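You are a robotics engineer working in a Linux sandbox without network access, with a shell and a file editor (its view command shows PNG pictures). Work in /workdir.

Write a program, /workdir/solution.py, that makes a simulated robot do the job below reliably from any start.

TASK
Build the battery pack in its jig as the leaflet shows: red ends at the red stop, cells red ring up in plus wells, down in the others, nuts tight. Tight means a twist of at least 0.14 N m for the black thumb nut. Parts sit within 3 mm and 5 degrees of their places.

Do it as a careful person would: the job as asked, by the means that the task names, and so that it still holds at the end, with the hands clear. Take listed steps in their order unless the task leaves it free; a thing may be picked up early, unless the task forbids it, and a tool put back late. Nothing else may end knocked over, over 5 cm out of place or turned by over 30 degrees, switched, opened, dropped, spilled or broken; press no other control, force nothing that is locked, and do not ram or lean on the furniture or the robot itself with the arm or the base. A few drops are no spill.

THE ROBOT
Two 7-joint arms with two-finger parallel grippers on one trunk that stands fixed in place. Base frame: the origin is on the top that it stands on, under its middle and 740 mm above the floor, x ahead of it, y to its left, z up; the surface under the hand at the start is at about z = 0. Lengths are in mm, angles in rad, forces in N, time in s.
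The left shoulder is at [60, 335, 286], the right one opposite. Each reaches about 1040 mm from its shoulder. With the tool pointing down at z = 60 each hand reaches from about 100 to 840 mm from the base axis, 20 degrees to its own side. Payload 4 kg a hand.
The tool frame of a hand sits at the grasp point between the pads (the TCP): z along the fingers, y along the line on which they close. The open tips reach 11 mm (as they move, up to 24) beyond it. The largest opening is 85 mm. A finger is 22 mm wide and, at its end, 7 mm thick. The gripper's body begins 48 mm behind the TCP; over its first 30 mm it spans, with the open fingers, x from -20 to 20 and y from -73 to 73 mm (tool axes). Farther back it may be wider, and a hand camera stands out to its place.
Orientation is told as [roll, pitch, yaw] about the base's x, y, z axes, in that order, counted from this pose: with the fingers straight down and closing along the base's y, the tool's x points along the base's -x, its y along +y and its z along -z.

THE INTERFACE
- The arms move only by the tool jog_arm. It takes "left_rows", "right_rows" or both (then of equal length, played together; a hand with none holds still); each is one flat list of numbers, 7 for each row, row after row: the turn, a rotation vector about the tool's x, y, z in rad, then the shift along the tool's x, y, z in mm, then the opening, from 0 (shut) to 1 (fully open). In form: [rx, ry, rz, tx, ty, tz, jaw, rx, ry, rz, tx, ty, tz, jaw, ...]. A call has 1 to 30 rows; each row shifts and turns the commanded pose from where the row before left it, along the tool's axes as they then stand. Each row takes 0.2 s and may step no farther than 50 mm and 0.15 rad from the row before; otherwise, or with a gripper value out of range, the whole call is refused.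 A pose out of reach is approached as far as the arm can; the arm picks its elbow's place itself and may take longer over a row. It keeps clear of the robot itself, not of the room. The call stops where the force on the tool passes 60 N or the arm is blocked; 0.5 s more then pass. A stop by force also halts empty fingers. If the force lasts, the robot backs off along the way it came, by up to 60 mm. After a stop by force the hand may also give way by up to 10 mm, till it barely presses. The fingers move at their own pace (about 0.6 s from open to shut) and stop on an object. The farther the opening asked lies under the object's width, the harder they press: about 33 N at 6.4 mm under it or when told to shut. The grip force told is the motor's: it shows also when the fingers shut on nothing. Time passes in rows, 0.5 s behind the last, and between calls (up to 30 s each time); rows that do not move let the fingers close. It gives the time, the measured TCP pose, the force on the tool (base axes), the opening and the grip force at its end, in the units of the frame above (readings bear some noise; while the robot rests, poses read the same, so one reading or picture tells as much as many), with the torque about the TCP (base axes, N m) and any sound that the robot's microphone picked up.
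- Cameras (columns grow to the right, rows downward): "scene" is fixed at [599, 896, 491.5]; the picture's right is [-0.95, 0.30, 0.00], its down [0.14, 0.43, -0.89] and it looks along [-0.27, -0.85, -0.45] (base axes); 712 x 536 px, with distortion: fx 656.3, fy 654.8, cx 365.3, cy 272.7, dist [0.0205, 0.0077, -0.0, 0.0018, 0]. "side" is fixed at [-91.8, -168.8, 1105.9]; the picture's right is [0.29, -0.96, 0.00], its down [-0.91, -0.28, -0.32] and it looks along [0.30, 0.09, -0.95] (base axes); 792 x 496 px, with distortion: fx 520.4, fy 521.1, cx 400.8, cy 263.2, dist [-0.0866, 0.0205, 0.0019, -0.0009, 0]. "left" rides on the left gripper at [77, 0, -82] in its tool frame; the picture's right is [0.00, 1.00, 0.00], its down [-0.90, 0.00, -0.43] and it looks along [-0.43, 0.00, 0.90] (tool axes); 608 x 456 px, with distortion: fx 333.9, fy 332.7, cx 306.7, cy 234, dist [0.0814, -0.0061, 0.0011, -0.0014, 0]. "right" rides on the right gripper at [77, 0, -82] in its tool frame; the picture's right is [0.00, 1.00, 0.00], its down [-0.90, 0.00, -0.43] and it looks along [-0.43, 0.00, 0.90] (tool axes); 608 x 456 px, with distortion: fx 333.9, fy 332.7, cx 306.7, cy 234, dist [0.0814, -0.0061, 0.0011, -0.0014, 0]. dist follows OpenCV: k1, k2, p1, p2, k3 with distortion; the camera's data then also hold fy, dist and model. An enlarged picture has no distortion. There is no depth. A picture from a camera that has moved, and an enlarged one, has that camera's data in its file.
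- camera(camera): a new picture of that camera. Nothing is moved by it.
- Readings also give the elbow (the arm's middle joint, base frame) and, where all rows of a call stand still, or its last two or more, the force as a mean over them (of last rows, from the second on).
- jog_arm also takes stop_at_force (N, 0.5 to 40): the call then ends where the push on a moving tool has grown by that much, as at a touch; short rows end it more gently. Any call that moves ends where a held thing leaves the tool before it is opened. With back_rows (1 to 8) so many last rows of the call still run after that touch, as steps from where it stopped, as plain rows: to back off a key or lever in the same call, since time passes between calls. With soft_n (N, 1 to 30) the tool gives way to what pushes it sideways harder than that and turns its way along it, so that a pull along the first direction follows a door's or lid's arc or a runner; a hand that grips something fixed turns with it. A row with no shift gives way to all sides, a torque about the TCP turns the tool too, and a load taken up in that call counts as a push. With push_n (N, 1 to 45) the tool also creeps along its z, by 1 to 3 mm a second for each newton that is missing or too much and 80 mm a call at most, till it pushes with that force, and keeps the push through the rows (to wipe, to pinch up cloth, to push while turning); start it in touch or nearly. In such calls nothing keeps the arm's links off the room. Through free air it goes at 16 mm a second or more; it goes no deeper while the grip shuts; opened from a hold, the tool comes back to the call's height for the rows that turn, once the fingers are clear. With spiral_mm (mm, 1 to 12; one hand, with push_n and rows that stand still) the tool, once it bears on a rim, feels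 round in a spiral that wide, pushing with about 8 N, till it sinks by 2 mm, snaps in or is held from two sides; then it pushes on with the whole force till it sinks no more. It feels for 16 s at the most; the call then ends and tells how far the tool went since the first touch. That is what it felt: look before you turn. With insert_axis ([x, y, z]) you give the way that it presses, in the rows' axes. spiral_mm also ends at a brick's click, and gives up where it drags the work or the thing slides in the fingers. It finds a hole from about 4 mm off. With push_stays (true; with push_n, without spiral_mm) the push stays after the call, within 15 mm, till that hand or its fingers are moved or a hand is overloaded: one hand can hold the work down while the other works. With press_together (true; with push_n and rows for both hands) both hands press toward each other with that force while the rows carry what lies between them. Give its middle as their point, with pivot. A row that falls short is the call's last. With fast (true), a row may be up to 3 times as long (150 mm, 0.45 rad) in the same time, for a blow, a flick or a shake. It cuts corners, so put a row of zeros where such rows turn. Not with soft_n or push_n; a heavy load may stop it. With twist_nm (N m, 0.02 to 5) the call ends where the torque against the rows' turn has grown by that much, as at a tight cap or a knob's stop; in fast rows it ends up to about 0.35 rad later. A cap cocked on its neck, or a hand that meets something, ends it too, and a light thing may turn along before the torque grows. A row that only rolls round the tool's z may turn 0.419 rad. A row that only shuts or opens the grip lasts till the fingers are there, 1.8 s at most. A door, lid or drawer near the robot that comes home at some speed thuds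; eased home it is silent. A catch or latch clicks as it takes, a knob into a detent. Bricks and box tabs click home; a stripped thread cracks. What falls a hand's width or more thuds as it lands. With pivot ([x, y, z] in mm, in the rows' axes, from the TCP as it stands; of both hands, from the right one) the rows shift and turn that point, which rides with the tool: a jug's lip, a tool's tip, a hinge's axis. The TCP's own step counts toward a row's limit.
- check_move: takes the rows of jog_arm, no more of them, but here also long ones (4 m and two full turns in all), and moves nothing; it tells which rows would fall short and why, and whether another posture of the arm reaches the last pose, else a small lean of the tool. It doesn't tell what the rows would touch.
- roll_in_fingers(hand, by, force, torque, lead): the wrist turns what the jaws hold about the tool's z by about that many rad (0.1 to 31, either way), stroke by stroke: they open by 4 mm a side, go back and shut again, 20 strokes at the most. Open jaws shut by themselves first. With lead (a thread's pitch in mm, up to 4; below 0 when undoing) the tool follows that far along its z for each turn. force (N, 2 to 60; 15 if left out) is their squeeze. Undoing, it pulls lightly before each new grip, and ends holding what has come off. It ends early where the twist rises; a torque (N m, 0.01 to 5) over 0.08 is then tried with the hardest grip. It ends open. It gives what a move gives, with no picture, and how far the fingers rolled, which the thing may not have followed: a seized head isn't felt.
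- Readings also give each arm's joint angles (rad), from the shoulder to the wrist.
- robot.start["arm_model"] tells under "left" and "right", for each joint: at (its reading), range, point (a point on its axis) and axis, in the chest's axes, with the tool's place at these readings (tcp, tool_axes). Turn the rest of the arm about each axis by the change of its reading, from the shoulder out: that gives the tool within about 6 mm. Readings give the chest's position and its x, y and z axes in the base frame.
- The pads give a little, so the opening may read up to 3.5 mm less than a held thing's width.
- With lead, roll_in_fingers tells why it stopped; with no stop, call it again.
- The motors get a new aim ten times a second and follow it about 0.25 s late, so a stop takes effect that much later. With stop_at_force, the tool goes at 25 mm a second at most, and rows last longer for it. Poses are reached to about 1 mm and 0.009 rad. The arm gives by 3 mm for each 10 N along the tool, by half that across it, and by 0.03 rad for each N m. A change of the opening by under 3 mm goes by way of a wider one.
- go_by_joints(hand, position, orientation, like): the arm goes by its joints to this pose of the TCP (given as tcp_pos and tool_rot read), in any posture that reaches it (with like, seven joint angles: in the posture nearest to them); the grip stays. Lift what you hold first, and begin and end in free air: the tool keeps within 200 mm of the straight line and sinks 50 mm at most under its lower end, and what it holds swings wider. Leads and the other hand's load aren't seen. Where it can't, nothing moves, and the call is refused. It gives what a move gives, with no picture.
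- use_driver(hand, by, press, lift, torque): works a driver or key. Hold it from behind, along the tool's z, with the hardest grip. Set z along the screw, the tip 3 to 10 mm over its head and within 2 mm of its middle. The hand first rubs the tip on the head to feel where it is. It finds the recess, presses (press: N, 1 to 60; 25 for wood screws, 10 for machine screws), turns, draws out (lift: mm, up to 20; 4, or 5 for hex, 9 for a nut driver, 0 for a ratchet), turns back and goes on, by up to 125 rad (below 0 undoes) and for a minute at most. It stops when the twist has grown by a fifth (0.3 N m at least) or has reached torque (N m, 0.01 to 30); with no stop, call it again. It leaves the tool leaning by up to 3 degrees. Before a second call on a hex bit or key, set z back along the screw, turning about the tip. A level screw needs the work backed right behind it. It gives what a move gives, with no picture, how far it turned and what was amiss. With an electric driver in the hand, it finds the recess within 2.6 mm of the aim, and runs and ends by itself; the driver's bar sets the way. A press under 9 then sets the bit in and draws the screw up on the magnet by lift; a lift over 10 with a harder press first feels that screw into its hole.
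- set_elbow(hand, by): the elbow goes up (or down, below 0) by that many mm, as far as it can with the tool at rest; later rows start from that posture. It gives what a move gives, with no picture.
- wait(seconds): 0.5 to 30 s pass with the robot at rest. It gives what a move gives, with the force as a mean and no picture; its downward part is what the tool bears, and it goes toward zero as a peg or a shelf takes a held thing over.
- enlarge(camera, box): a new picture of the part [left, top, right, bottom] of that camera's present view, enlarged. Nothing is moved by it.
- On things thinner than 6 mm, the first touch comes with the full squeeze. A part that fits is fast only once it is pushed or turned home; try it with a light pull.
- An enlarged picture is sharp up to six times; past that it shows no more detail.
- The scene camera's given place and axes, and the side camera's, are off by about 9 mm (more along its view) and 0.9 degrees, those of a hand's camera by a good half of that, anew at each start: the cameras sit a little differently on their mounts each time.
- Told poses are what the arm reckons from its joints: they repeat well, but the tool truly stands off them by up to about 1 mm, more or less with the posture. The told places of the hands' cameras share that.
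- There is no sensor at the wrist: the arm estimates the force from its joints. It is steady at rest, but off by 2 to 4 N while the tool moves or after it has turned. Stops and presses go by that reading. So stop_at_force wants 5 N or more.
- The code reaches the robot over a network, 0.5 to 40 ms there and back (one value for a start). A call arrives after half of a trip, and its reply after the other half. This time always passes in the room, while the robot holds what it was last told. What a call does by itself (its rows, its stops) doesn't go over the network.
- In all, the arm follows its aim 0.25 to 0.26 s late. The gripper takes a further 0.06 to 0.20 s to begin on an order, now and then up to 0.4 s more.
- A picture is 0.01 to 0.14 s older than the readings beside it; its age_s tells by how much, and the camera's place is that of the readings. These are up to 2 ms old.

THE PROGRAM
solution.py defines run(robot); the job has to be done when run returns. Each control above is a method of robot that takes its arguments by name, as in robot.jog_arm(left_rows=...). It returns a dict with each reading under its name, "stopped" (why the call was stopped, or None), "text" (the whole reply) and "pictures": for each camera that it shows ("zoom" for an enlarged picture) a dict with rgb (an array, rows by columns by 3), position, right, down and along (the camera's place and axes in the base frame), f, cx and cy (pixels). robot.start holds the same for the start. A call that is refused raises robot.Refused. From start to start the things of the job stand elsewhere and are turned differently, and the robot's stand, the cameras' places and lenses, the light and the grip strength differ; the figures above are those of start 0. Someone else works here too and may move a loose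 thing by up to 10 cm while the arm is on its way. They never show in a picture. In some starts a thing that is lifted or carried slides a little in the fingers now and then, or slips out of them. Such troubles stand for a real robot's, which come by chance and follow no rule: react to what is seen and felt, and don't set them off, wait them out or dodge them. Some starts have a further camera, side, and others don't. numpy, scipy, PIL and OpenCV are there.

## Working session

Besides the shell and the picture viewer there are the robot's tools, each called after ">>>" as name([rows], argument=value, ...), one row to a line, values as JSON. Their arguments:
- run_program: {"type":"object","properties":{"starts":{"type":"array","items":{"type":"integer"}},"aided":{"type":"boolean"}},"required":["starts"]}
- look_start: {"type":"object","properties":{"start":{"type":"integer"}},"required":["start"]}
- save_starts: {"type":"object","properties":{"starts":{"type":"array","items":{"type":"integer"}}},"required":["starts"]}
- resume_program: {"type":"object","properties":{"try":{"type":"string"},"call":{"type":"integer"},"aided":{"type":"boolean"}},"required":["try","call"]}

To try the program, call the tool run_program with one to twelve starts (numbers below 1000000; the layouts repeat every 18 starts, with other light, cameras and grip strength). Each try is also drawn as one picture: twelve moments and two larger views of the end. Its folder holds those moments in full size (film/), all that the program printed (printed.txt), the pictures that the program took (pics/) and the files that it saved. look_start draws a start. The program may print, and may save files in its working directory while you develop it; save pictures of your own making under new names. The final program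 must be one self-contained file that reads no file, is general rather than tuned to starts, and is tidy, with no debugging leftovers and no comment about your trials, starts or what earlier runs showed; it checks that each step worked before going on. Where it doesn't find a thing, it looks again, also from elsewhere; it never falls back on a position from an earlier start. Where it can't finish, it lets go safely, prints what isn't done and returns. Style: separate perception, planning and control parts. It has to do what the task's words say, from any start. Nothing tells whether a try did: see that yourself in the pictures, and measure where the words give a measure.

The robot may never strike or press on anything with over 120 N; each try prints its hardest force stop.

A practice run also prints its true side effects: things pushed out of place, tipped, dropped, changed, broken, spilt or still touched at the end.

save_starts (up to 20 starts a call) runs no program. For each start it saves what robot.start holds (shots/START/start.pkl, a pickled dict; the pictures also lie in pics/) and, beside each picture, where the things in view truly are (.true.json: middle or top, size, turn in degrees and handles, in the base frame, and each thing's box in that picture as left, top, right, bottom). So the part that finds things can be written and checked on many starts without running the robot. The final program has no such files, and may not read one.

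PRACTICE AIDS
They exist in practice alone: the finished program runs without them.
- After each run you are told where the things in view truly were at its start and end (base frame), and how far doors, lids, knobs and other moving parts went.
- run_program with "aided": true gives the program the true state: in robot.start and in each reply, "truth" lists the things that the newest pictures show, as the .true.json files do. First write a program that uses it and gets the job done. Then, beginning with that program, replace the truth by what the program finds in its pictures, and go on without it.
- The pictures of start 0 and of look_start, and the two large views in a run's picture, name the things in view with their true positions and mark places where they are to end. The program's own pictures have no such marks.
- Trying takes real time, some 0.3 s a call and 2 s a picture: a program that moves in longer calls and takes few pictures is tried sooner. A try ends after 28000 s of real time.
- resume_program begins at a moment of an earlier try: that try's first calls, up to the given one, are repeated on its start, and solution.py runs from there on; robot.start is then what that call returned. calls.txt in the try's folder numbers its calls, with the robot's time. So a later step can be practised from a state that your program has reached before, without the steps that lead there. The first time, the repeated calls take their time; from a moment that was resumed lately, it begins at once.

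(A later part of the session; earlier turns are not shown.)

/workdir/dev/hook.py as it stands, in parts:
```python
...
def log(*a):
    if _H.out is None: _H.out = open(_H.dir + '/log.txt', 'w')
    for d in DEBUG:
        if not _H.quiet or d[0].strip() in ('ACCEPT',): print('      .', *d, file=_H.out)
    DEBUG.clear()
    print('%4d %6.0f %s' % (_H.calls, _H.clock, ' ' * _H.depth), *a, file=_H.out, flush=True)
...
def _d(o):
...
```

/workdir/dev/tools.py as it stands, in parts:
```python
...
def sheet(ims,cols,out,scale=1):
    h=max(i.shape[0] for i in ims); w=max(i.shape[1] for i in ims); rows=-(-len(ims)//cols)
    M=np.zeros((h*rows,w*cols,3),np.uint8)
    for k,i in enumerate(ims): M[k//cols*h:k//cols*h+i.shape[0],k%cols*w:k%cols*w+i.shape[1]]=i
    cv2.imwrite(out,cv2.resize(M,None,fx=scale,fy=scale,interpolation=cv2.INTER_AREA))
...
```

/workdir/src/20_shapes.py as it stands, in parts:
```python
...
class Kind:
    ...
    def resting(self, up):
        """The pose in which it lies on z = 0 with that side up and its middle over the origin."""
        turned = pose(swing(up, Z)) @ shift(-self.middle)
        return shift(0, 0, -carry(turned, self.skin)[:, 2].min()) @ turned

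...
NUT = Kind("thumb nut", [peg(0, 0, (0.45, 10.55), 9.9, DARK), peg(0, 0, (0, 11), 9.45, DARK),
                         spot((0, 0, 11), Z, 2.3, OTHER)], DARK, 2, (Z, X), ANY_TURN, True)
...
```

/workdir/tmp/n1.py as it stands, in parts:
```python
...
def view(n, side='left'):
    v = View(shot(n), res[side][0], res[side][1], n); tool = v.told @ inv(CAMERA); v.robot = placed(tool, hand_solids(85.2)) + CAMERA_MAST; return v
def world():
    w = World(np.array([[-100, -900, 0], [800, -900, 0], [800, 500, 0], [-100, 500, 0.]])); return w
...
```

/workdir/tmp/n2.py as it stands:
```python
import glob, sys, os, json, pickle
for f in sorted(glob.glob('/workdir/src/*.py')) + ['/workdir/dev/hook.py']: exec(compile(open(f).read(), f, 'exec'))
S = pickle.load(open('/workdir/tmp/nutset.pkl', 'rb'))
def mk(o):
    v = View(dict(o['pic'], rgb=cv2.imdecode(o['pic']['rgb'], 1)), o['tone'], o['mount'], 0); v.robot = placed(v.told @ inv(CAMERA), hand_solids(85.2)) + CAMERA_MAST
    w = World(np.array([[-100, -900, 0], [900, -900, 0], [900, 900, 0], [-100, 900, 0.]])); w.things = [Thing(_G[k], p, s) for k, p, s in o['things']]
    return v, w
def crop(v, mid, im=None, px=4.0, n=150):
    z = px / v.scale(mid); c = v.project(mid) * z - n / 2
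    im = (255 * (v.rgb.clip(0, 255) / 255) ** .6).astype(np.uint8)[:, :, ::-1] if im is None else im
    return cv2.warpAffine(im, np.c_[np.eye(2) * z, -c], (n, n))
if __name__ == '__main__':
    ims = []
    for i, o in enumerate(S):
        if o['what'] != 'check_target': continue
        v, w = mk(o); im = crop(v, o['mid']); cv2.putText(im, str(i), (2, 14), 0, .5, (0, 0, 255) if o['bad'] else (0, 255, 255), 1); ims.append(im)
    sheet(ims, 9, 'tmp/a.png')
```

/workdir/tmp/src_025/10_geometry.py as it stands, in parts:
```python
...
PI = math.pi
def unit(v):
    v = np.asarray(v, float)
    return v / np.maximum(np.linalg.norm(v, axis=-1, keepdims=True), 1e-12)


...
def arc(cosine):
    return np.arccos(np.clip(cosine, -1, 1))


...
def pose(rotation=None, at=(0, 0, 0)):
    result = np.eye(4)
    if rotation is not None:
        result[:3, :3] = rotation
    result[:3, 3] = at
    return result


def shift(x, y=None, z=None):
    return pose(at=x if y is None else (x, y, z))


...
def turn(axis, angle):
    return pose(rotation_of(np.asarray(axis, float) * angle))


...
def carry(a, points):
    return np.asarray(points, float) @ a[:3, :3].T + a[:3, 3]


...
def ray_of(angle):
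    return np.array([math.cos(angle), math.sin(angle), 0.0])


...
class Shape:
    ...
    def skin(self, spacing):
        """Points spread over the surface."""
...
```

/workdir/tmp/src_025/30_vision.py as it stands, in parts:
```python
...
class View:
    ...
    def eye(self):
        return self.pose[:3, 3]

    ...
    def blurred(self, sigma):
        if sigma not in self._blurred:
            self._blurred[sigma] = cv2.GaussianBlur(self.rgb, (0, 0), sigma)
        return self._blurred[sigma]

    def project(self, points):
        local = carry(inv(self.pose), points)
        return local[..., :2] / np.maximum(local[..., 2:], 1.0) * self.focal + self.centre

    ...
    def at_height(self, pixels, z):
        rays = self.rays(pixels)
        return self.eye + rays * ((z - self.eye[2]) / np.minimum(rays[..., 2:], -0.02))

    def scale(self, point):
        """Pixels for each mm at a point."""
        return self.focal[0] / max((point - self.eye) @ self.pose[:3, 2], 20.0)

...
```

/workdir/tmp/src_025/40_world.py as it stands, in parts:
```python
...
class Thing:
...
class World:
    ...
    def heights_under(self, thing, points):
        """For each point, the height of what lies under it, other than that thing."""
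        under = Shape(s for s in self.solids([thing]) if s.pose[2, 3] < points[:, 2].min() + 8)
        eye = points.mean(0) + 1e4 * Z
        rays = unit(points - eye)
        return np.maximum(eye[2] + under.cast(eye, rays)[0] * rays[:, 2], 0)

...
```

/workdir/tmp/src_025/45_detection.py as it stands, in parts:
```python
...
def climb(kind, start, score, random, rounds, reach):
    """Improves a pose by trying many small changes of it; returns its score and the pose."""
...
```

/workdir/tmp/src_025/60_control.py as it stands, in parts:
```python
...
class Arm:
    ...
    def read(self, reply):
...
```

View /workdir/tmp/a.png

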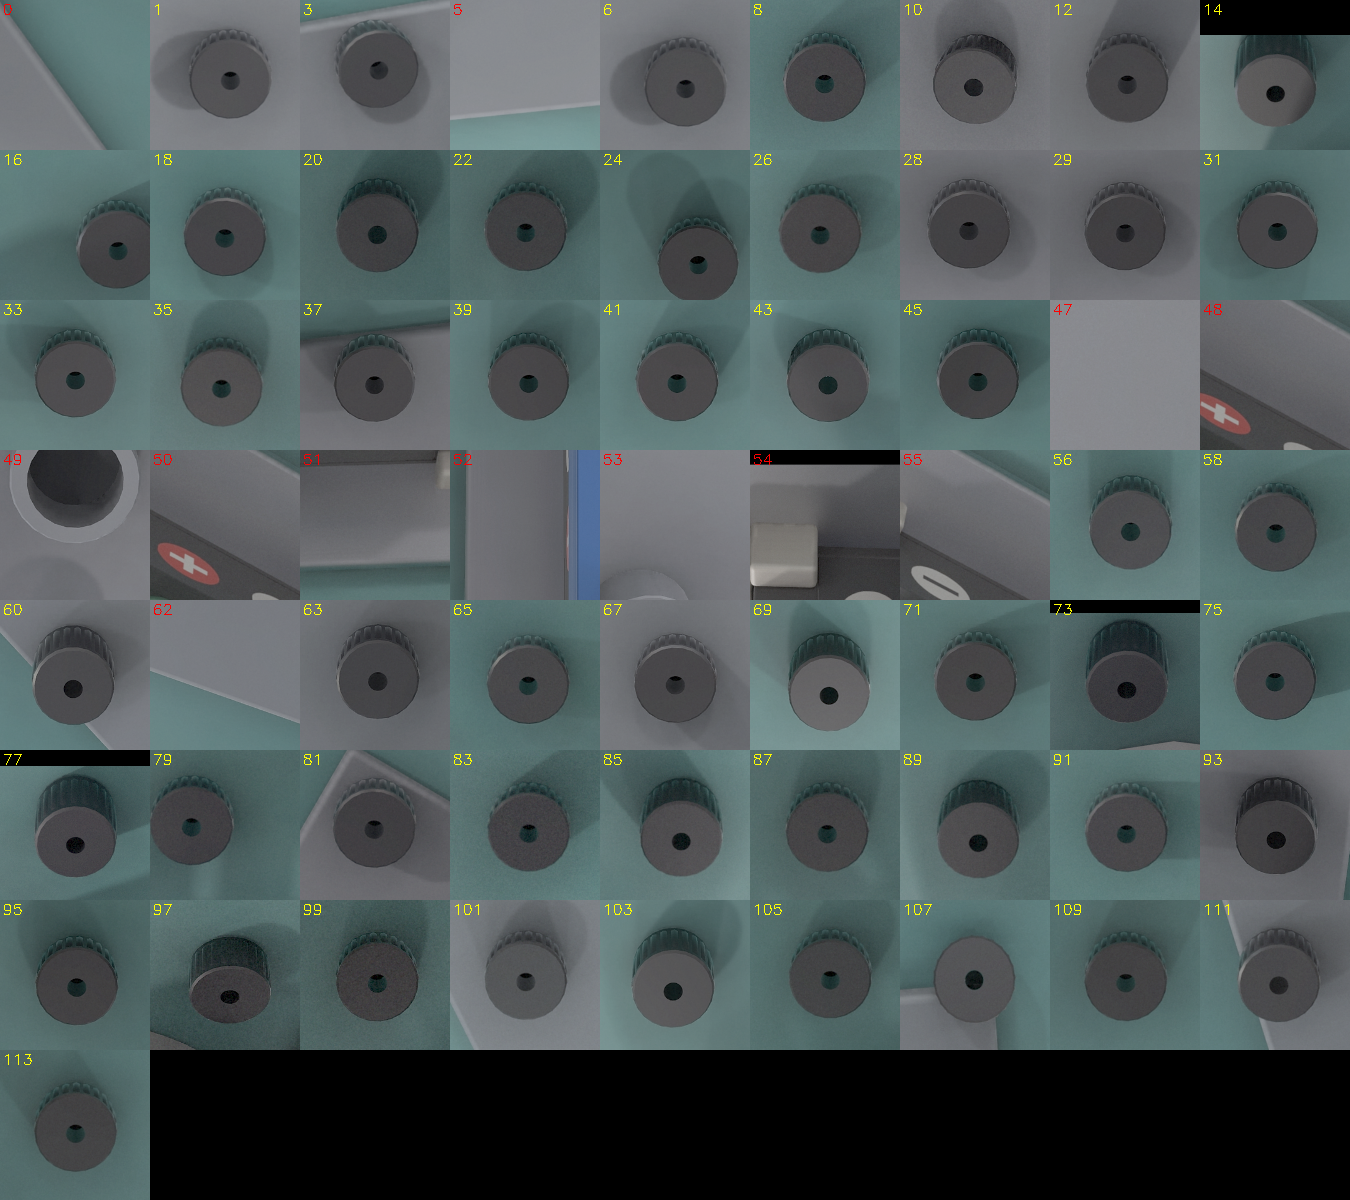

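```bash
cd /workdir && cat > tmp/ne.py <<'P'
def nut_scorer(view, near, blur):
    """A function that tells how well nuts at poses lie on a close view's edges: their gloss takes on any colour."""
    zoom = 5 / view.scale(near)
    corner = view.project(near) * zoom - 180
    window = cv2.warpAffine(view.blurred(0.7), np.c_[np.eye(2) * zoom, -corner], (360, 360),
                            borderMode=cv2.BORDER_REPLICATE)
    logs = cv2.GaussianBlur(np.log(window.clip(0) + 10), (0, 0), 1.0)
    slopes = (cv2.Sobel(logs, -1, 1, 0) + 1j * cv2.Sobel(logs, -1, 0, 1)) / 8
    grain = (slopes ** 2).mean(2)
    grain /= np.abs(grain) + G0 ** 2 + 2 * np.median(np.abs(grain))
    grain = cv2.GaussianBlur(np.dstack([grain.real, grain.imag]).astype(np.float32), (0, 0), 5 * blur)
    ring, half = np.arange(24) * PI / 12, np.linspace(-1.3, 1.3, 12)
    # Points by their angle from the side that faces the camera, radius and height, and whether their edge runs round.
    parts = [(ring, 9.7, 5.4, 1), (ring[::2], 2.3, 5.5, 1), (half, 9.7, -5.4, 1),
             (np.repeat((PI / 2, -PI / 2), 3), 9.8, np.tile((-3, 0, 3), 2), 0),
             (np.repeat(half * 0.7, 2), 9.7, np.tile((-2, 2), 12), 0), (ring, 6.2, 5.5, 1)]
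    angle, radius, height, round_ = np.hstack([np.broadcast_arrays(*part) for part in parts])[..., None]
    ends = np.cumsum([len(part[0]) for part in parts])[:-1]

    def score(poses, detail=False):
        middles = (poses @ np.r_[NUT.middle, 1])[:, None, :3]
        sights, axes = unit(view.eye - middles), poses[:, None, :3, 2]
        facing = (sights * axes).sum(-1, keepdims=True)
        axes, facing = axes * np.sign(facing), np.abs(facing)
        front = unit(sights - facing * axes)
        outward = np.cos(angle) * front + np.sin(angle) * np.cross(axes, front)
        points = middles + radius * outward + height * axes
        pixels = view.project(points)
        runs = unit(view.project(points + 0.1 * np.where(round_, np.cross(axes, outward), axes)) - pixels) @ [1, 1j]
        found = cv2.remap(grain, (pixels * zoom - corner).astype(np.float32), None, cv2.INTER_LINEAR) @ [1, 1j]
        rim, bore, back, flanks, knurl, _ = (part.mean(1) for part in np.split(-(found / (runs ** 2 + 1e-9)).real, ends, 1))
        rough = np.abs(found[:, ends[-1]:]).mean(1)
        face, side = np.minimum(1, 3 * facing.ravel()), np.minimum(1, 2 * np.sqrt(1 - facing.ravel() ** 2))
        if detail: return np.c_[rim, bore, back, flanks, knurl, rough, facing.ravel()]
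        return ((2 * rim + 2 * face * (bore - face * rough) + side * (back + flanks + side * knurl))
                / (2 + 2 * face + side * (2 + 0.6 * side)))

    return score

G0 = 0.012

def settle_nut(nut, view, world):
    """How well a nut shows in a close view, near its pose, and its pose there."""
    rough, fine = (nut_scorer(view, nut.middle, blur) for blur in (0.5, 0.2))
    level = np.median(world.heights_under(nut, nut.skin + 6 * Z))
    random = np.random.default_rng(0)

    def score(poses):
        lean = np.minimum(1 - np.abs(poses[:, 2, 2]), 1 - np.sqrt(1 - poses[:, 2, 2].clip(-1, 1) ** 2))
        afloat = np.abs((poses[:, 2, :3] @ NUT.skin.T).min(1) + poses[:, 2, 3] - level)
        return fine(poses) - 0.8 * lean - 0.02 * afloat

    foot = view.at_height(view.project(nut.middle), level + 7) - 7 * Z
    shifts = np.array([shift(foot + (x, y, 0)) for x, y in itertools.product(np.arange(-14, 14.1, 1.4), repeat=2)])
    found = []
    for rest in [NUT.resting(Z)] + [turn(Z, k * PI / 15) @ NUT.resting(X) for k in range(15)]:
        values = rough(shifts @ rest)
        found.append((values.max(), shifts[values.argmax()] @ rest))
    found[1:] = sorted(found[1:], key=lambda entry: -entry[0])[:3]
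    return max((climb(NUT, start, score, random, 9, 1.5) for _, start in found), key=lambda entry: entry[0])
P
cat > tmp/n3.py <<'P'
import sys
src = open('/workdir/tmp/n2.py').read().split("if __name__")[0]; exec(src)
exec(open('/workdir/tmp/n1.py').read().split("'exec'))")[1].split("if __name__")[0])
exec(open('/workdir/tmp/ne.py').read())
def draw(v, p):
    im = (255 * (v.rgb.clip(0, 255) / 255) ** .6).astype(np.uint8)[:, :, ::-1].copy()
    s = np.sign((v.eye - p[:3, 3]) @ p[:3, 2]); zf = 11 if s > 0 else 0
    for r, z, c in ((9.7, zf, (0, 255, 255)), (2.3, zf, (0, 255, 255)), (9.7, 11 - zf, (255, 0, 255))):
        for u in v.project(carry(p, [r * ray_of(k * PI / (12 if r > 3 else 4)) + z * Z for k in range(24)])): cv2.circle(im, tuple(np.round(u * 16).astype(int).tolist()), int(3 * v.scale(p[:3, 3])), c, -1, cv2.LINE_AA, 4)
    return im
def cases():
    for n, m in ((865, (118, -46, 7)), (868, (120, -46, 7)), (894, (128, 12, 8)), (897, (128, 12, 8)), (924, (148, 32, 9)), (1261, (149, 34, 9)), (1310, (134, 10, 9)), (1613, (140, 20, 9))):
        yield str(n), view(n), world(), np.array(m, float), False
    for i, o in enumerate(S):
        v, w = mk(o); yield str(i), v, w, o['mid'], o['bad']
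if __name__ == '__main__':
    ims = []; t0 = time.time()
    for name, v, w, m, bad in cases():
        nut = Thing(NUT, shift(m - NUT.middle)); val, p = settle_nut(nut, v, w); nut.pose = p
        det = nut_scorer(v, m, 0.2)(p[None], True)[0]
        print(name, 'BAD' * bad, '%.2f' % val, _d(nut), (nut.middle - m).round(1), det)
        if len(ims) < 8 or bad or val < 0.6 or int(name) % 4 == 0:
            im = crop(v, m, draw(v, p)); cv2.putText(im, '%s %.2f' % (name, val), (2, 14), 0, .5, (0, 0, 255) if bad else (0, 255, 255), 1); ims.append(im)
    print(time.time() - t0); sheet(ims[:72], 9, 'tmp/a.png')
P
OMP_NUM_THREADS=1 python3 tmp/n3.py > tmp/n3.txt; head -40 tmp/n3.txt; grep BAD tmp/n3.txt; grep -v BAD tmp/n3.txt | sort -k2 -n | head -12; tail -1 tmp/n3.txt
```

```text
865  0.56 thumb nut@[120.9 -43.2   9.7]^90 [2.9 2.8 2.7] [0.8  0.18 0.78 0.92 0.36 0.16 0.84]
868  0.46 thumb nut@[126.  -39.    9.3]^90 [6.  7.  2.3] [0.56 0.44 0.6  0.62 0.27 0.16 0.91]
894  0.71 thumb nut@[128.7  13.4  10.1]^90 [0.7 1.4 2.1] [0.83 0.79 0.7  0.84 0.3  0.18 0.71]
897  0.62 thumb nut@[129.7  15.   10.4]^89 [1.7 3.  2.4] [0.8  0.54 0.51 0.9  0.3  0.11 0.77]
924  0.61 thumb nut@[148.2  31.8   9.9]^90 [ 0.2 -0.2  0.9] [0.79 0.38 0.83 0.59 0.45 0.15 0.29]
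1261  0.66 thumb nut@[149.3  34.2   9.8]^89 [0.3 0.2 0.8] [0.7  0.6  0.89 0.75 0.42 0.14 0.36]
1310  0.59 thumb nut@[134.7   9.1  10. ]^93 [ 0.7 -0.9  1. ] [0.48 0.4  0.78 0.87 0.47 0.4  0.15]
1613  0.70 thumb nut@[139.4  18.8   9.8]^91 [-0.6 -1.2  0.8] [0.75 0.85 0.93 0.65 0.42 0.3  0.4 ]
0 BAD 0.39 thumb nut@[ 243.1 -160.4   10.3]^101 [ 2.4 12.2 -0.9] [ 0.92  0.92 -0.   -0.04  0.    0.94  0.02]
1  0.76 thumb nut@[205.6 -80.5  10.6]^5 [-1.3 -0.5 -0.6] [ 0.78  0.92  0.58  0.87 -0.05  0.05  0.98]
2  0.76 thumb nut@[205.8 -81.   11.2]^1 [-0.3 -0.  -0. ] [0.82 0.93 0.55 0.74 0.24 0.04 0.9 ]
3  0.75 thumb nut@[113.2 -73.4  11.3]^1 [-2.1  0.3 -3.6] [ 0.76  0.9   0.64  0.84 -0.05  0.04  0.94]
4  0.78 thumb nut@[113.  -73.6  11.6]^3 [-0.4 -0.2  0.4] [ 0.86  0.88  0.5   0.76 -0.09  0.04  0.97]
5 BAD 0.09 thumb nut@[114.9 -78.8  15.6]^88 [ 1.7 -5.2  4.5] [0.   0.01 0.58 0.   0.   0.01 0.27]
6  0.74 thumb nut@[ 161.9 -148.9   12. ]^4 [-2.7  1.1  0.7] [ 0.73  0.94  0.43  0.84 -0.05  0.05  0.97]
7  0.74 thumb nut@[ 161.7 -148.9   11.7]^3 [-0.1  0.2  0.3] [0.83 0.95 0.35 0.68 0.24 0.04 0.92]
8  0.76 thumb nut@[215.3  61.4   6. ]^2 [-0.1  0.2  0.6] [0.84 0.91 0.53 0.87 0.08 0.1  0.94]
9  0.75 thumb nut@[215.   61.5   5.9]^2 [0.1 0.5 0.4] [0.81 0.94 0.63 0.74 0.24 0.08 0.88]
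10  0.76 thumb nut@[308.5 340.4  10.9]^2 [-1.   0.6  0.2] [0.81 0.92 0.64 0.76 0.17 0.09 0.92]
11  0.75 thumb nut@[308.6 339.7  11. ]^1 [-0.8  0.8 -3.3] [0.85 0.93 0.64 0.71 0.06 0.06 0.9 ]
12  0.74 thumb nut@[223.  250.8  10.9]^6 [-0.8 -1.2 -0.5] [ 0.81  0.9   0.56  0.78 -0.08  0.07  0.97]
13  0.74 thumb nut@[224.  251.8  12.2]^1 [0.6 0.5 0.8] [0.81 0.92 0.69 0.67 0.27 0.07 0.9 ]
14  0.67 thumb nut@[119.8 382.2   5.8]^1 [-0.1  0.1  0.4] [0.85 0.91 0.08 0.73 0.45 0.17 0.78]
15  0.74 thumb nut@[119.2 381.8   5.8]^2 [-0.3 -0.2  0.4] [0.83 0.88 0.91 0.75 0.25 0.22 0.53]
16  0.74 thumb nut@[147.8  11.2   6.1]^4 [ 7.1 -9.4  0.7] [0.8  0.9  0.45 0.89 0.04 0.09 0.95]
17  0.75 thumb nut@[147.6  11.6   6. ]^2 [0.3 0.5 0.5] [0.8  0.92 0.64 0.71 0.24 0.05 0.89]
18  0.78 thumb nut@[209.6 238.9   5.8]^3 [ 0.5 -1.   0.2] [0.85 0.93 0.53 0.84 0.02 0.05 0.94]
19  0.76 thumb nut@[209.5 238.1   6.1]^4 [-0.1 -0.3  0.6] [0.89 0.91 0.43 0.7  0.16 0.05 0.92]
20  0.79 thumb nut@[438.  142.2   5.9]^3 [ 0.2 -0.2  0.5] [0.86 0.94 0.72 0.78 0.16 0.1  0.92]
21  0.79 thumb nut@[438.5 141.3   6.6]^4 [ 0.9 -0.6  1.1] [0.86 0.96 0.82 0.8  0.24 0.09 0.8 ]
22  0.75 thumb nut@[479.3 120.2   5.9]^3 [ 0.3 -0.1  0.5] [0.83 0.88 0.57 0.85 0.05 0.1  0.94]
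23  0.77 thumb nut@[479.9 120.1   6.8]^0 [ 1.1 -0.2  1.4] [0.88 0.92 0.67 0.78 0.33 0.09 0.9 ]
24  0.80 thumb nut@[ 278.8 -252.7    5.1]^4 [-10.8  -0.2  -0.3] [ 0.88  0.9   0.49  0.84 -0.04  0.06  0.98]
25  0.84 thumb nut@[ 278.1 -252.5    6. ]^3 [-1.1  0.6  0.6] [0.93 0.93 0.6  0.86 0.19 0.04 0.95]
26  0.76 thumb nut@[582.1  19.1   5.9]^3 [-0.8  0.8  0.5] [0.86 0.91 0.55 0.82 0.07 0.12 0.95]
27  0.77 thumb nut@[582.1  19.5   6.1]^0 [0.6 0.4 0.5] [0.85 0.91 0.68 0.7  0.37 0.08 0.89]
28  0.78 thumb nut@[276.9  -5.1  11.2]^1 [-1.4  2.   3.9] [0.84 0.91 0.51 0.8  0.13 0.05 0.95]
29  0.77 thumb nut@[276.5  -5.4  11.7]^4 [-0.3 -0.1  0.7] [0.85 0.93 0.37 0.78 0.08 0.08 0.96]
30  0.79 thumb nut@[278.2  -6.2  11.8]^4 [ 1.5 -0.8  0.8] [0.85 0.93 0.76 0.72 0.27 0.06 0.89]
31  0.82 thumb nut@[580.4  16.3   5.8]^2 [-0.5  0.2  0.4] [0.9  0.94 0.7  0.79 0.18 0.07 0.95]
0 BAD 0.39 thumb nut@[ 243.1 -160.4   10.3]^101 [ 2.4 12.2 -0.9] [ 0.92  0.92 -0.   -0.04  0.    0.94  0.02]
5 BAD 0.09 thumb nut@[114.9 -78.8  15.6]^88 [ 1.7 -5.2  4.5] [0.   0.01 0.58 0.   0.   0.01 0.27]
47 BAD 0.01 thumb nut@[ 306.7 -552.6   15.5]^90 [-10.9  -9.6   2.2] [0.02 0.02 0.01 0.01 0.   0.03 0.02]
48 BAD 0.40 thumb nut@[ 399.4 -268.8   19.4]^78 [14.6 14.7  8.7] [ 0.97  0.96  0.03 -0.05 -0.01  0.97  0.02]
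49 BAD 0.24 thumb nut@[462.5 -31.6  15.4]^90 [12.8  0.8  5.5] [ 0.   -0.    0.62  0.7   0.12  0.12  0.19]
50 BAD 0.34 thumb nut@[ 399.1 -273.2   18.6]^81 [16.5  6.7  7.9] [ 0.81  0.63  0.02 -0.06 -0.02  0.89  0.06]
51 BAD 0.38 thumb nut@[ 399.2 -258.8   18.5]^81 [ 4.5 -8.7  0.5] [ 0.95  0.74  0.03 -0.09 -0.05  0.96  0.03]
52 BAD 0.44 thumb nut@[ 396.2 -269.4   18. ]^92 [ 9.  11.1 -0.9] [ 0.97  0.98  0.04 -0.01 -0.02  0.98  0.02]
53 BAD 0.25 thumb nut@[374.5 -93.5  15.5]^89 [ 9.9 14.1  2.4] [ 0.52  0.77  0.03  0.01 -0.02  0.66  0.02]
54 BAD 0.45 thumb nut@[ 377.7 -228.8   18.1]^90 [-13.1   7.2   0.1] [ 0.77  0.96 -0.23  0.35  0.35  0.83  0.03]
55 BAD 0.21 thumb nut@[ 399.4 -259.4   18.4]^97 [ 8.8 -9.2 -0.8] [ 0.56  0.58  0.01 -0.14 -0.03  0.68  0.09]
62 BAD 0.08 thumb nut@[186.6 426.7  15.7]^90 [  8.1 -12.7   4. ] [ 0.04 -0.    0.02  0.43 -0.    0.01  0.29]
27.504257917404175
108  0.42 thumb nut@[214.5 655.    6.2]^7 [ 0.7 -0.9 -5.1] [ 0.18  0.79  0.49  0.65 -0.14  0.04  0.76]
868  0.46 thumb nut@[126.  -39.    9.3]^90 [6.  7.  2.3] [0.56 0.44 0.6  0.62 0.27 0.16 0.91]
865  0.56 thumb nut@[120.9 -43.2   9.7]^90 [2.9 2.8 2.7] [0.8  0.18 0.78 0.92 0.36 0.16 0.84]
107  0.59 thumb nut@[213.9 656.1   6.1]^4 [ 0.2 -0.4 -3.7] [ 0.5   0.88  0.38  0.82 -0.05  0.07  0.91]
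1310  0.59 thumb nut@[134.7   9.1  10. ]^93 [ 0.7 -0.9  1. ] [0.48 0.4  0.78 0.87 0.47 0.4  0.15]
924  0.61 thumb nut@[148.2  31.8   9.9]^90 [ 0.2 -0.2  0.9] [0.79 0.38 0.83 0.59 0.45 0.15 0.29]
897  0.62 thumb nut@[129.7  15.   10.4]^89 [1.7 3.  2.4] [0.8  0.54 0.51 0.9  0.3  0.11 0.77]
1261  0.66 thumb nut@[149.3  34.2   9.8]^89 [0.3 0.2 0.8] [0.7  0.6  0.89 0.75 0.42 0.14 0.36]
14  0.67 thumb nut@[119.8 382.2   5.8]^1 [-0.1  0.1  0.4] [0.85 0.91 0.08 0.73 0.45 0.17 0.78]
99  0.68 thumb nut@[498.5 -99.4   6.7]^5 [-0.4 -0.2  1.2] [ 0.79  0.88  0.49  0.63 -0.    0.19  0.97]
79  0.69 thumb nut@[481.9 108.5   5.7]^2 [1.4 8.4 0.3] [ 0.78  0.9   0.29  0.75 -0.03  0.12  0.96]
27.504257917404175
```

View /workdir/tmp/a.png

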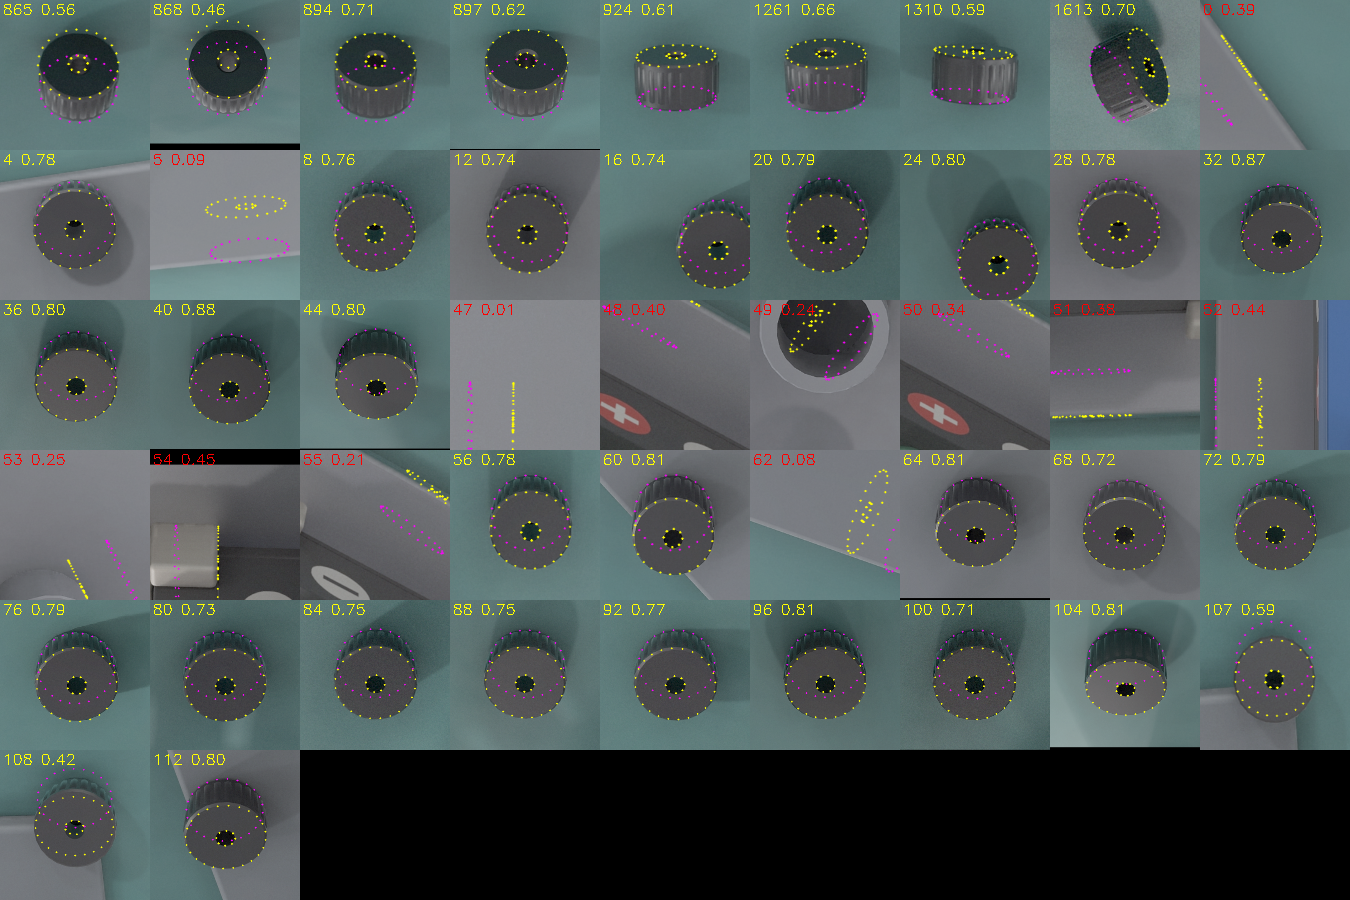

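```bash
cd /workdir && cp -r src tmp/src_026 && python3 - <<'P'
exec(open('dev/ed.py').read())
import inspect; print(open('dev/ed.py').read())
P
cat > tmp/ne.py <<'P'
def grain_of(view, near):
    """A function that tells, for pixels near a point, how plainly an edge runs there (length, up to 1)
    and which way (twice its normal's angle), as complex numbers; blurred by so many mm."""
    zoom = 5 / view.scale(near)
    corner = view.project(near) * zoom - 180
    window = cv2.warpAffine(view.blurred(0.7), np.c_[np.eye(2) * zoom, -corner], (360, 360),
                            borderMode=cv2.BORDER_REPLICATE)
    logs = cv2.GaussianBlur(np.log(window.clip(0) + 10), (0, 0), 1.0)
    grain = ((cv2.Sobel(logs, -1, 1, 0) + 1j * cv2.Sobel(logs, -1, 0, 1)) ** 2).mean(2)
    grain /= np.abs(grain) + 2 * np.median(np.abs(grain)) + 0.01
    grain = np.dstack([grain.real, grain.imag]).astype(np.float32)
    blurred = functools.cache(lambda blur: cv2.GaussianBlur(grain, (0, 0), 5 * blur))
    return lambda pixels, blur: cv2.remap(blurred(blur), np.float32(pixels * zoom - corner), None,
                                          cv2.INTER_LINEAR) @ [1, 1j]


def nut_scorer(view, near):
    """A function that tells how well nuts at poses lie on a close view's edges, whatever colours their gloss takes on."""
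    grain = grain_of(view, near)
    ring, half = np.arange(24) * PI / 12, np.linspace(-1.3, 1.3, 12)
    # Per feature: its points' angles from the side that faces the camera, radii and heights, and whether it runs round.
    features = [(ring, 9.7, 5.4, 1), (ring[::2], 2.3, 5.5, 1), (half, 9.7, -5.4, 1),
                (np.repeat((PI / 2, -PI / 2), 3), 9.8, np.tile((-3, 0, 3), 2), 0),
                (np.repeat(0.7 * half, 2), 9.7, np.tile((-2, 2), 12), 0), (ring, 6.2, 5.5, 1)]
    angle, radius, height, circling = np.hstack([np.broadcast_arrays(*feature) for feature in features])[..., None]
    ends = np.cumsum([len(feature[0]) for feature in features[:-1]])

    def score(poses, blur=0.2):
        middles = (poses @ np.r_[NUT.middle, 1])[:, None, :3]
        sights, axes = unit(view.eye - middles), poses[:, None, :3, 2]
        axes = axes * np.sign((sights * axes).sum(2, keepdims=True))
        front = unit(np.cross(np.cross(axes, sights), axes))
        outward = np.cos(angle) * front + np.sin(angle) * np.cross(axes, front)
        points = middles + radius * outward + height * axes
        pixels = view.project(points)
        runs = unit(view.project(points + 0.1 * np.where(circling, np.cross(axes, outward), axes)) - pixels) @ [1, -1j]
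        found = grain(pixels, blur)
        rim, bore, far_rim, flanks, knurl, _ = (part.mean(1) for part in np.split(-(found * runs ** 2).real, ends, 1))
        unevenness, facing = np.abs(found[:, ends[-1]:]).mean(1), (sights * axes).sum((1, 2))
        face, side = np.minimum(1, 2.5 * facing), np.minimum(1, 2 * (sights * front).sum((1, 2)))
        return np.average([rim, bore - face * unevenness, far_rim, flanks, np.minimum(1, 2 * knurl)], 0,
                          [1 + face, 2 * face, side, side, 1.5 * (1 - facing) ** 2])

    return score


def settle_nut(nut, view, world):
    """Corrects a nut's pose by a close view; tells whether it shows there, standing, leaning or lying."""
    match, random = nut_scorer(view, nut.middle), np.random.default_rng(0)
    levels = np.percentile(world.heights_under(nut, nut.skin + 6 * Z), (15, 50, 85))

    def score(poses):
        tilt = arc(np.abs(poses[:, 2, 2]))
        afloat = np.abs((poses[:, 2, :3] @ NUT.skin.T).min(1) + poses[:, 2, 3] - levels[:, None]).min(0)
        return match(poses) - 0.15 * np.minimum(np.minimum(tilt, PI / 2 - tilt), 0.4) - 0.02 * afloat

    foot = view.at_height(view.project(nut.middle), levels[1] + 7) - 7 * Z
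    shifts = np.array([shift(foot + (x, y, 0)) for x, y in itertools.product(np.arange(-14, 14.1, 1.4), repeat=2)])
    found = [(match(nut.pose[None])[0] + 0.04, nut.pose)]
    for up, count, span in ((Z, 1, 0), (unit(Z + 0.35 * X), 6, 2 * PI), (X, 15, PI)):
        poses = np.vstack([shifts @ turn(Z, k * span / count) @ NUT.resting(up) for k in range(count)])
        values = match(poses, 0.5).reshape(count, -1)
        for k in np.argsort(-values.max(1))[:2]:
            found.append(climb(NUT, poses[k * len(shifts) + values[k].argmax()], score, random, 9, 1.5))
    worth, where = max(found, key=lambda entry: entry[0])
    nut.pose = where
    return worth
P
python3 - <<'P'
s=open('/workdir/tmp/n3.py').read()
s=s.replace("val, p = settle_nut(nut, v, w); nut.pose = p","val = settle_nut(nut, v, w); p = nut.pose").replace("det = nut_scorer(v, m, 0.2)(p[None], True)[0]","det = ''")
open('/workdir/tmp/n3.py','w').write(s)
P
OMP_NUM_THREADS=1 python3 tmp/n3.py > tmp/n3.txt; head -8 tmp/n3.txt; grep BAD tmp/n3.txt; grep -v BAD tmp/n3.txt | sort -k2 -n | head -12; tail -1 tmp/n3.txt
```

```text
import glob
def sub(old,new,count=1):
    hits=[f for f in sorted(glob.glob('/workdir/src/*.py')) if old in open(f).read()]
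    n=sum(open(f).read().count(old) for f in hits)
    assert n==count,(n,old)
    for f in hits:
        s=open(f).read(); open(f,'w').write(s.replace(old,new))

865  0.59 thumb nut@[120.9 -43.2  10.1]^93 [2.9 2.8 3.1] 
868  0.46 thumb nut@[123.9 -40.8   9.4]^90 [3.9 5.2 2.4] 
894  0.74 thumb nut@[128.5  13.1   9.8]^90 [0.5 1.1 1.8] 
897  0.67 thumb nut@[129.4  14.5   9.7]^90 [1.4 2.5 1.7] 
924  0.64 thumb nut@[148.1  31.8   9.8]^90 [ 0.1 -0.2  0.8] 
1261  0.69 thumb nut@[149.3  34.1   9.8]^90 [0.3 0.1 0.8] 
1310  0.66 thumb nut@[134.8   9.1  10.1]^93 [ 0.8 -0.9  1.1] 
1613  0.71 thumb nut@[139.   19.3   9.5]^90 [-1.  -0.7  0.5] 
0 BAD 0.18 thumb nut@[ 241.9 -160.3   10.1]^95 [ 1.2 12.3 -1.1] 
5 BAD 0.09 thumb nut@[115.  -78.7  15.6]^89 [ 1.8 -5.1  4.5] 
47 BAD 0.04 thumb nut@[ 317.6 -543.    13.3]^0 [0. 0. 0.] 
48 BAD 0.29 thumb nut@[ 370.5 -272.9   18.1]^88 [-14.3  10.6   7.4] 
49 BAD 0.30 thumb nut@[463.  -29.5  13.8]^19 [13.3  2.9  3.9] 
50 BAD 0.29 thumb nut@[ 369.9 -271.4   18.1]^89 [-12.7   8.5   7.4] 
51 BAD 0.26 thumb nut@[ 380.6 -247.2   18.2]^92 [-14.1   2.9   0.2] 
52 BAD 0.24 thumb nut@[ 397.  -294.2   18.2]^92 [  9.8 -13.7  -0.7] 
53 BAD 0.15 thumb nut@[ 378.5 -116.6   15.5]^91 [13.9 -9.   2.4] 
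54 BAD 0.40 thumb nut@[ 375.4 -228.7   18.1]^91 [-15.4   7.3   0.1] 
55 BAD 0.23 thumb nut@[ 375.5 -247.    18.2]^87 [-15.1   3.2  -1. ] 
62 BAD 0.08 thumb nut@[186.6 426.8  15.7]^90 [  8.1 -12.6   4. ] 
50.28510046005249
868  0.46 thumb nut@[123.9 -40.8   9.4]^90 [3.9 5.2 2.4] 
108  0.59 thumb nut@[213.5 654.9   8.4]^20 [-0.3 -1.  -2.9] 
865  0.59 thumb nut@[120.9 -43.2  10.1]^93 [2.9 2.8 3.1] 
924  0.64 thumb nut@[148.1  31.8   9.8]^90 [ 0.1 -0.2  0.8] 
1310  0.66 thumb nut@[134.8   9.1  10.1]^93 [ 0.8 -0.9  1.1] 
14  0.66 thumb nut@[119.8 382.3   5.8]^1 [-0.1  0.2  0.4] 
897  0.67 thumb nut@[129.4  14.5   9.7]^90 [1.4 2.5 1.7] 
1261  0.69 thumb nut@[149.3  34.1   9.8]^90 [0.3 0.1 0.8] 
99  0.69 thumb nut@[498.5 -99.4   6.7]^5 [-0.4 -0.2  1.2] 
100  0.71 thumb nut@[499.3 -99.4   5.9]^3 [0.6 0.2 0.4] 
1613  0.71 thumb nut@[139.   19.3   9.5]^90 [-1.  -0.7  0.5] 
50.28510046005249
```

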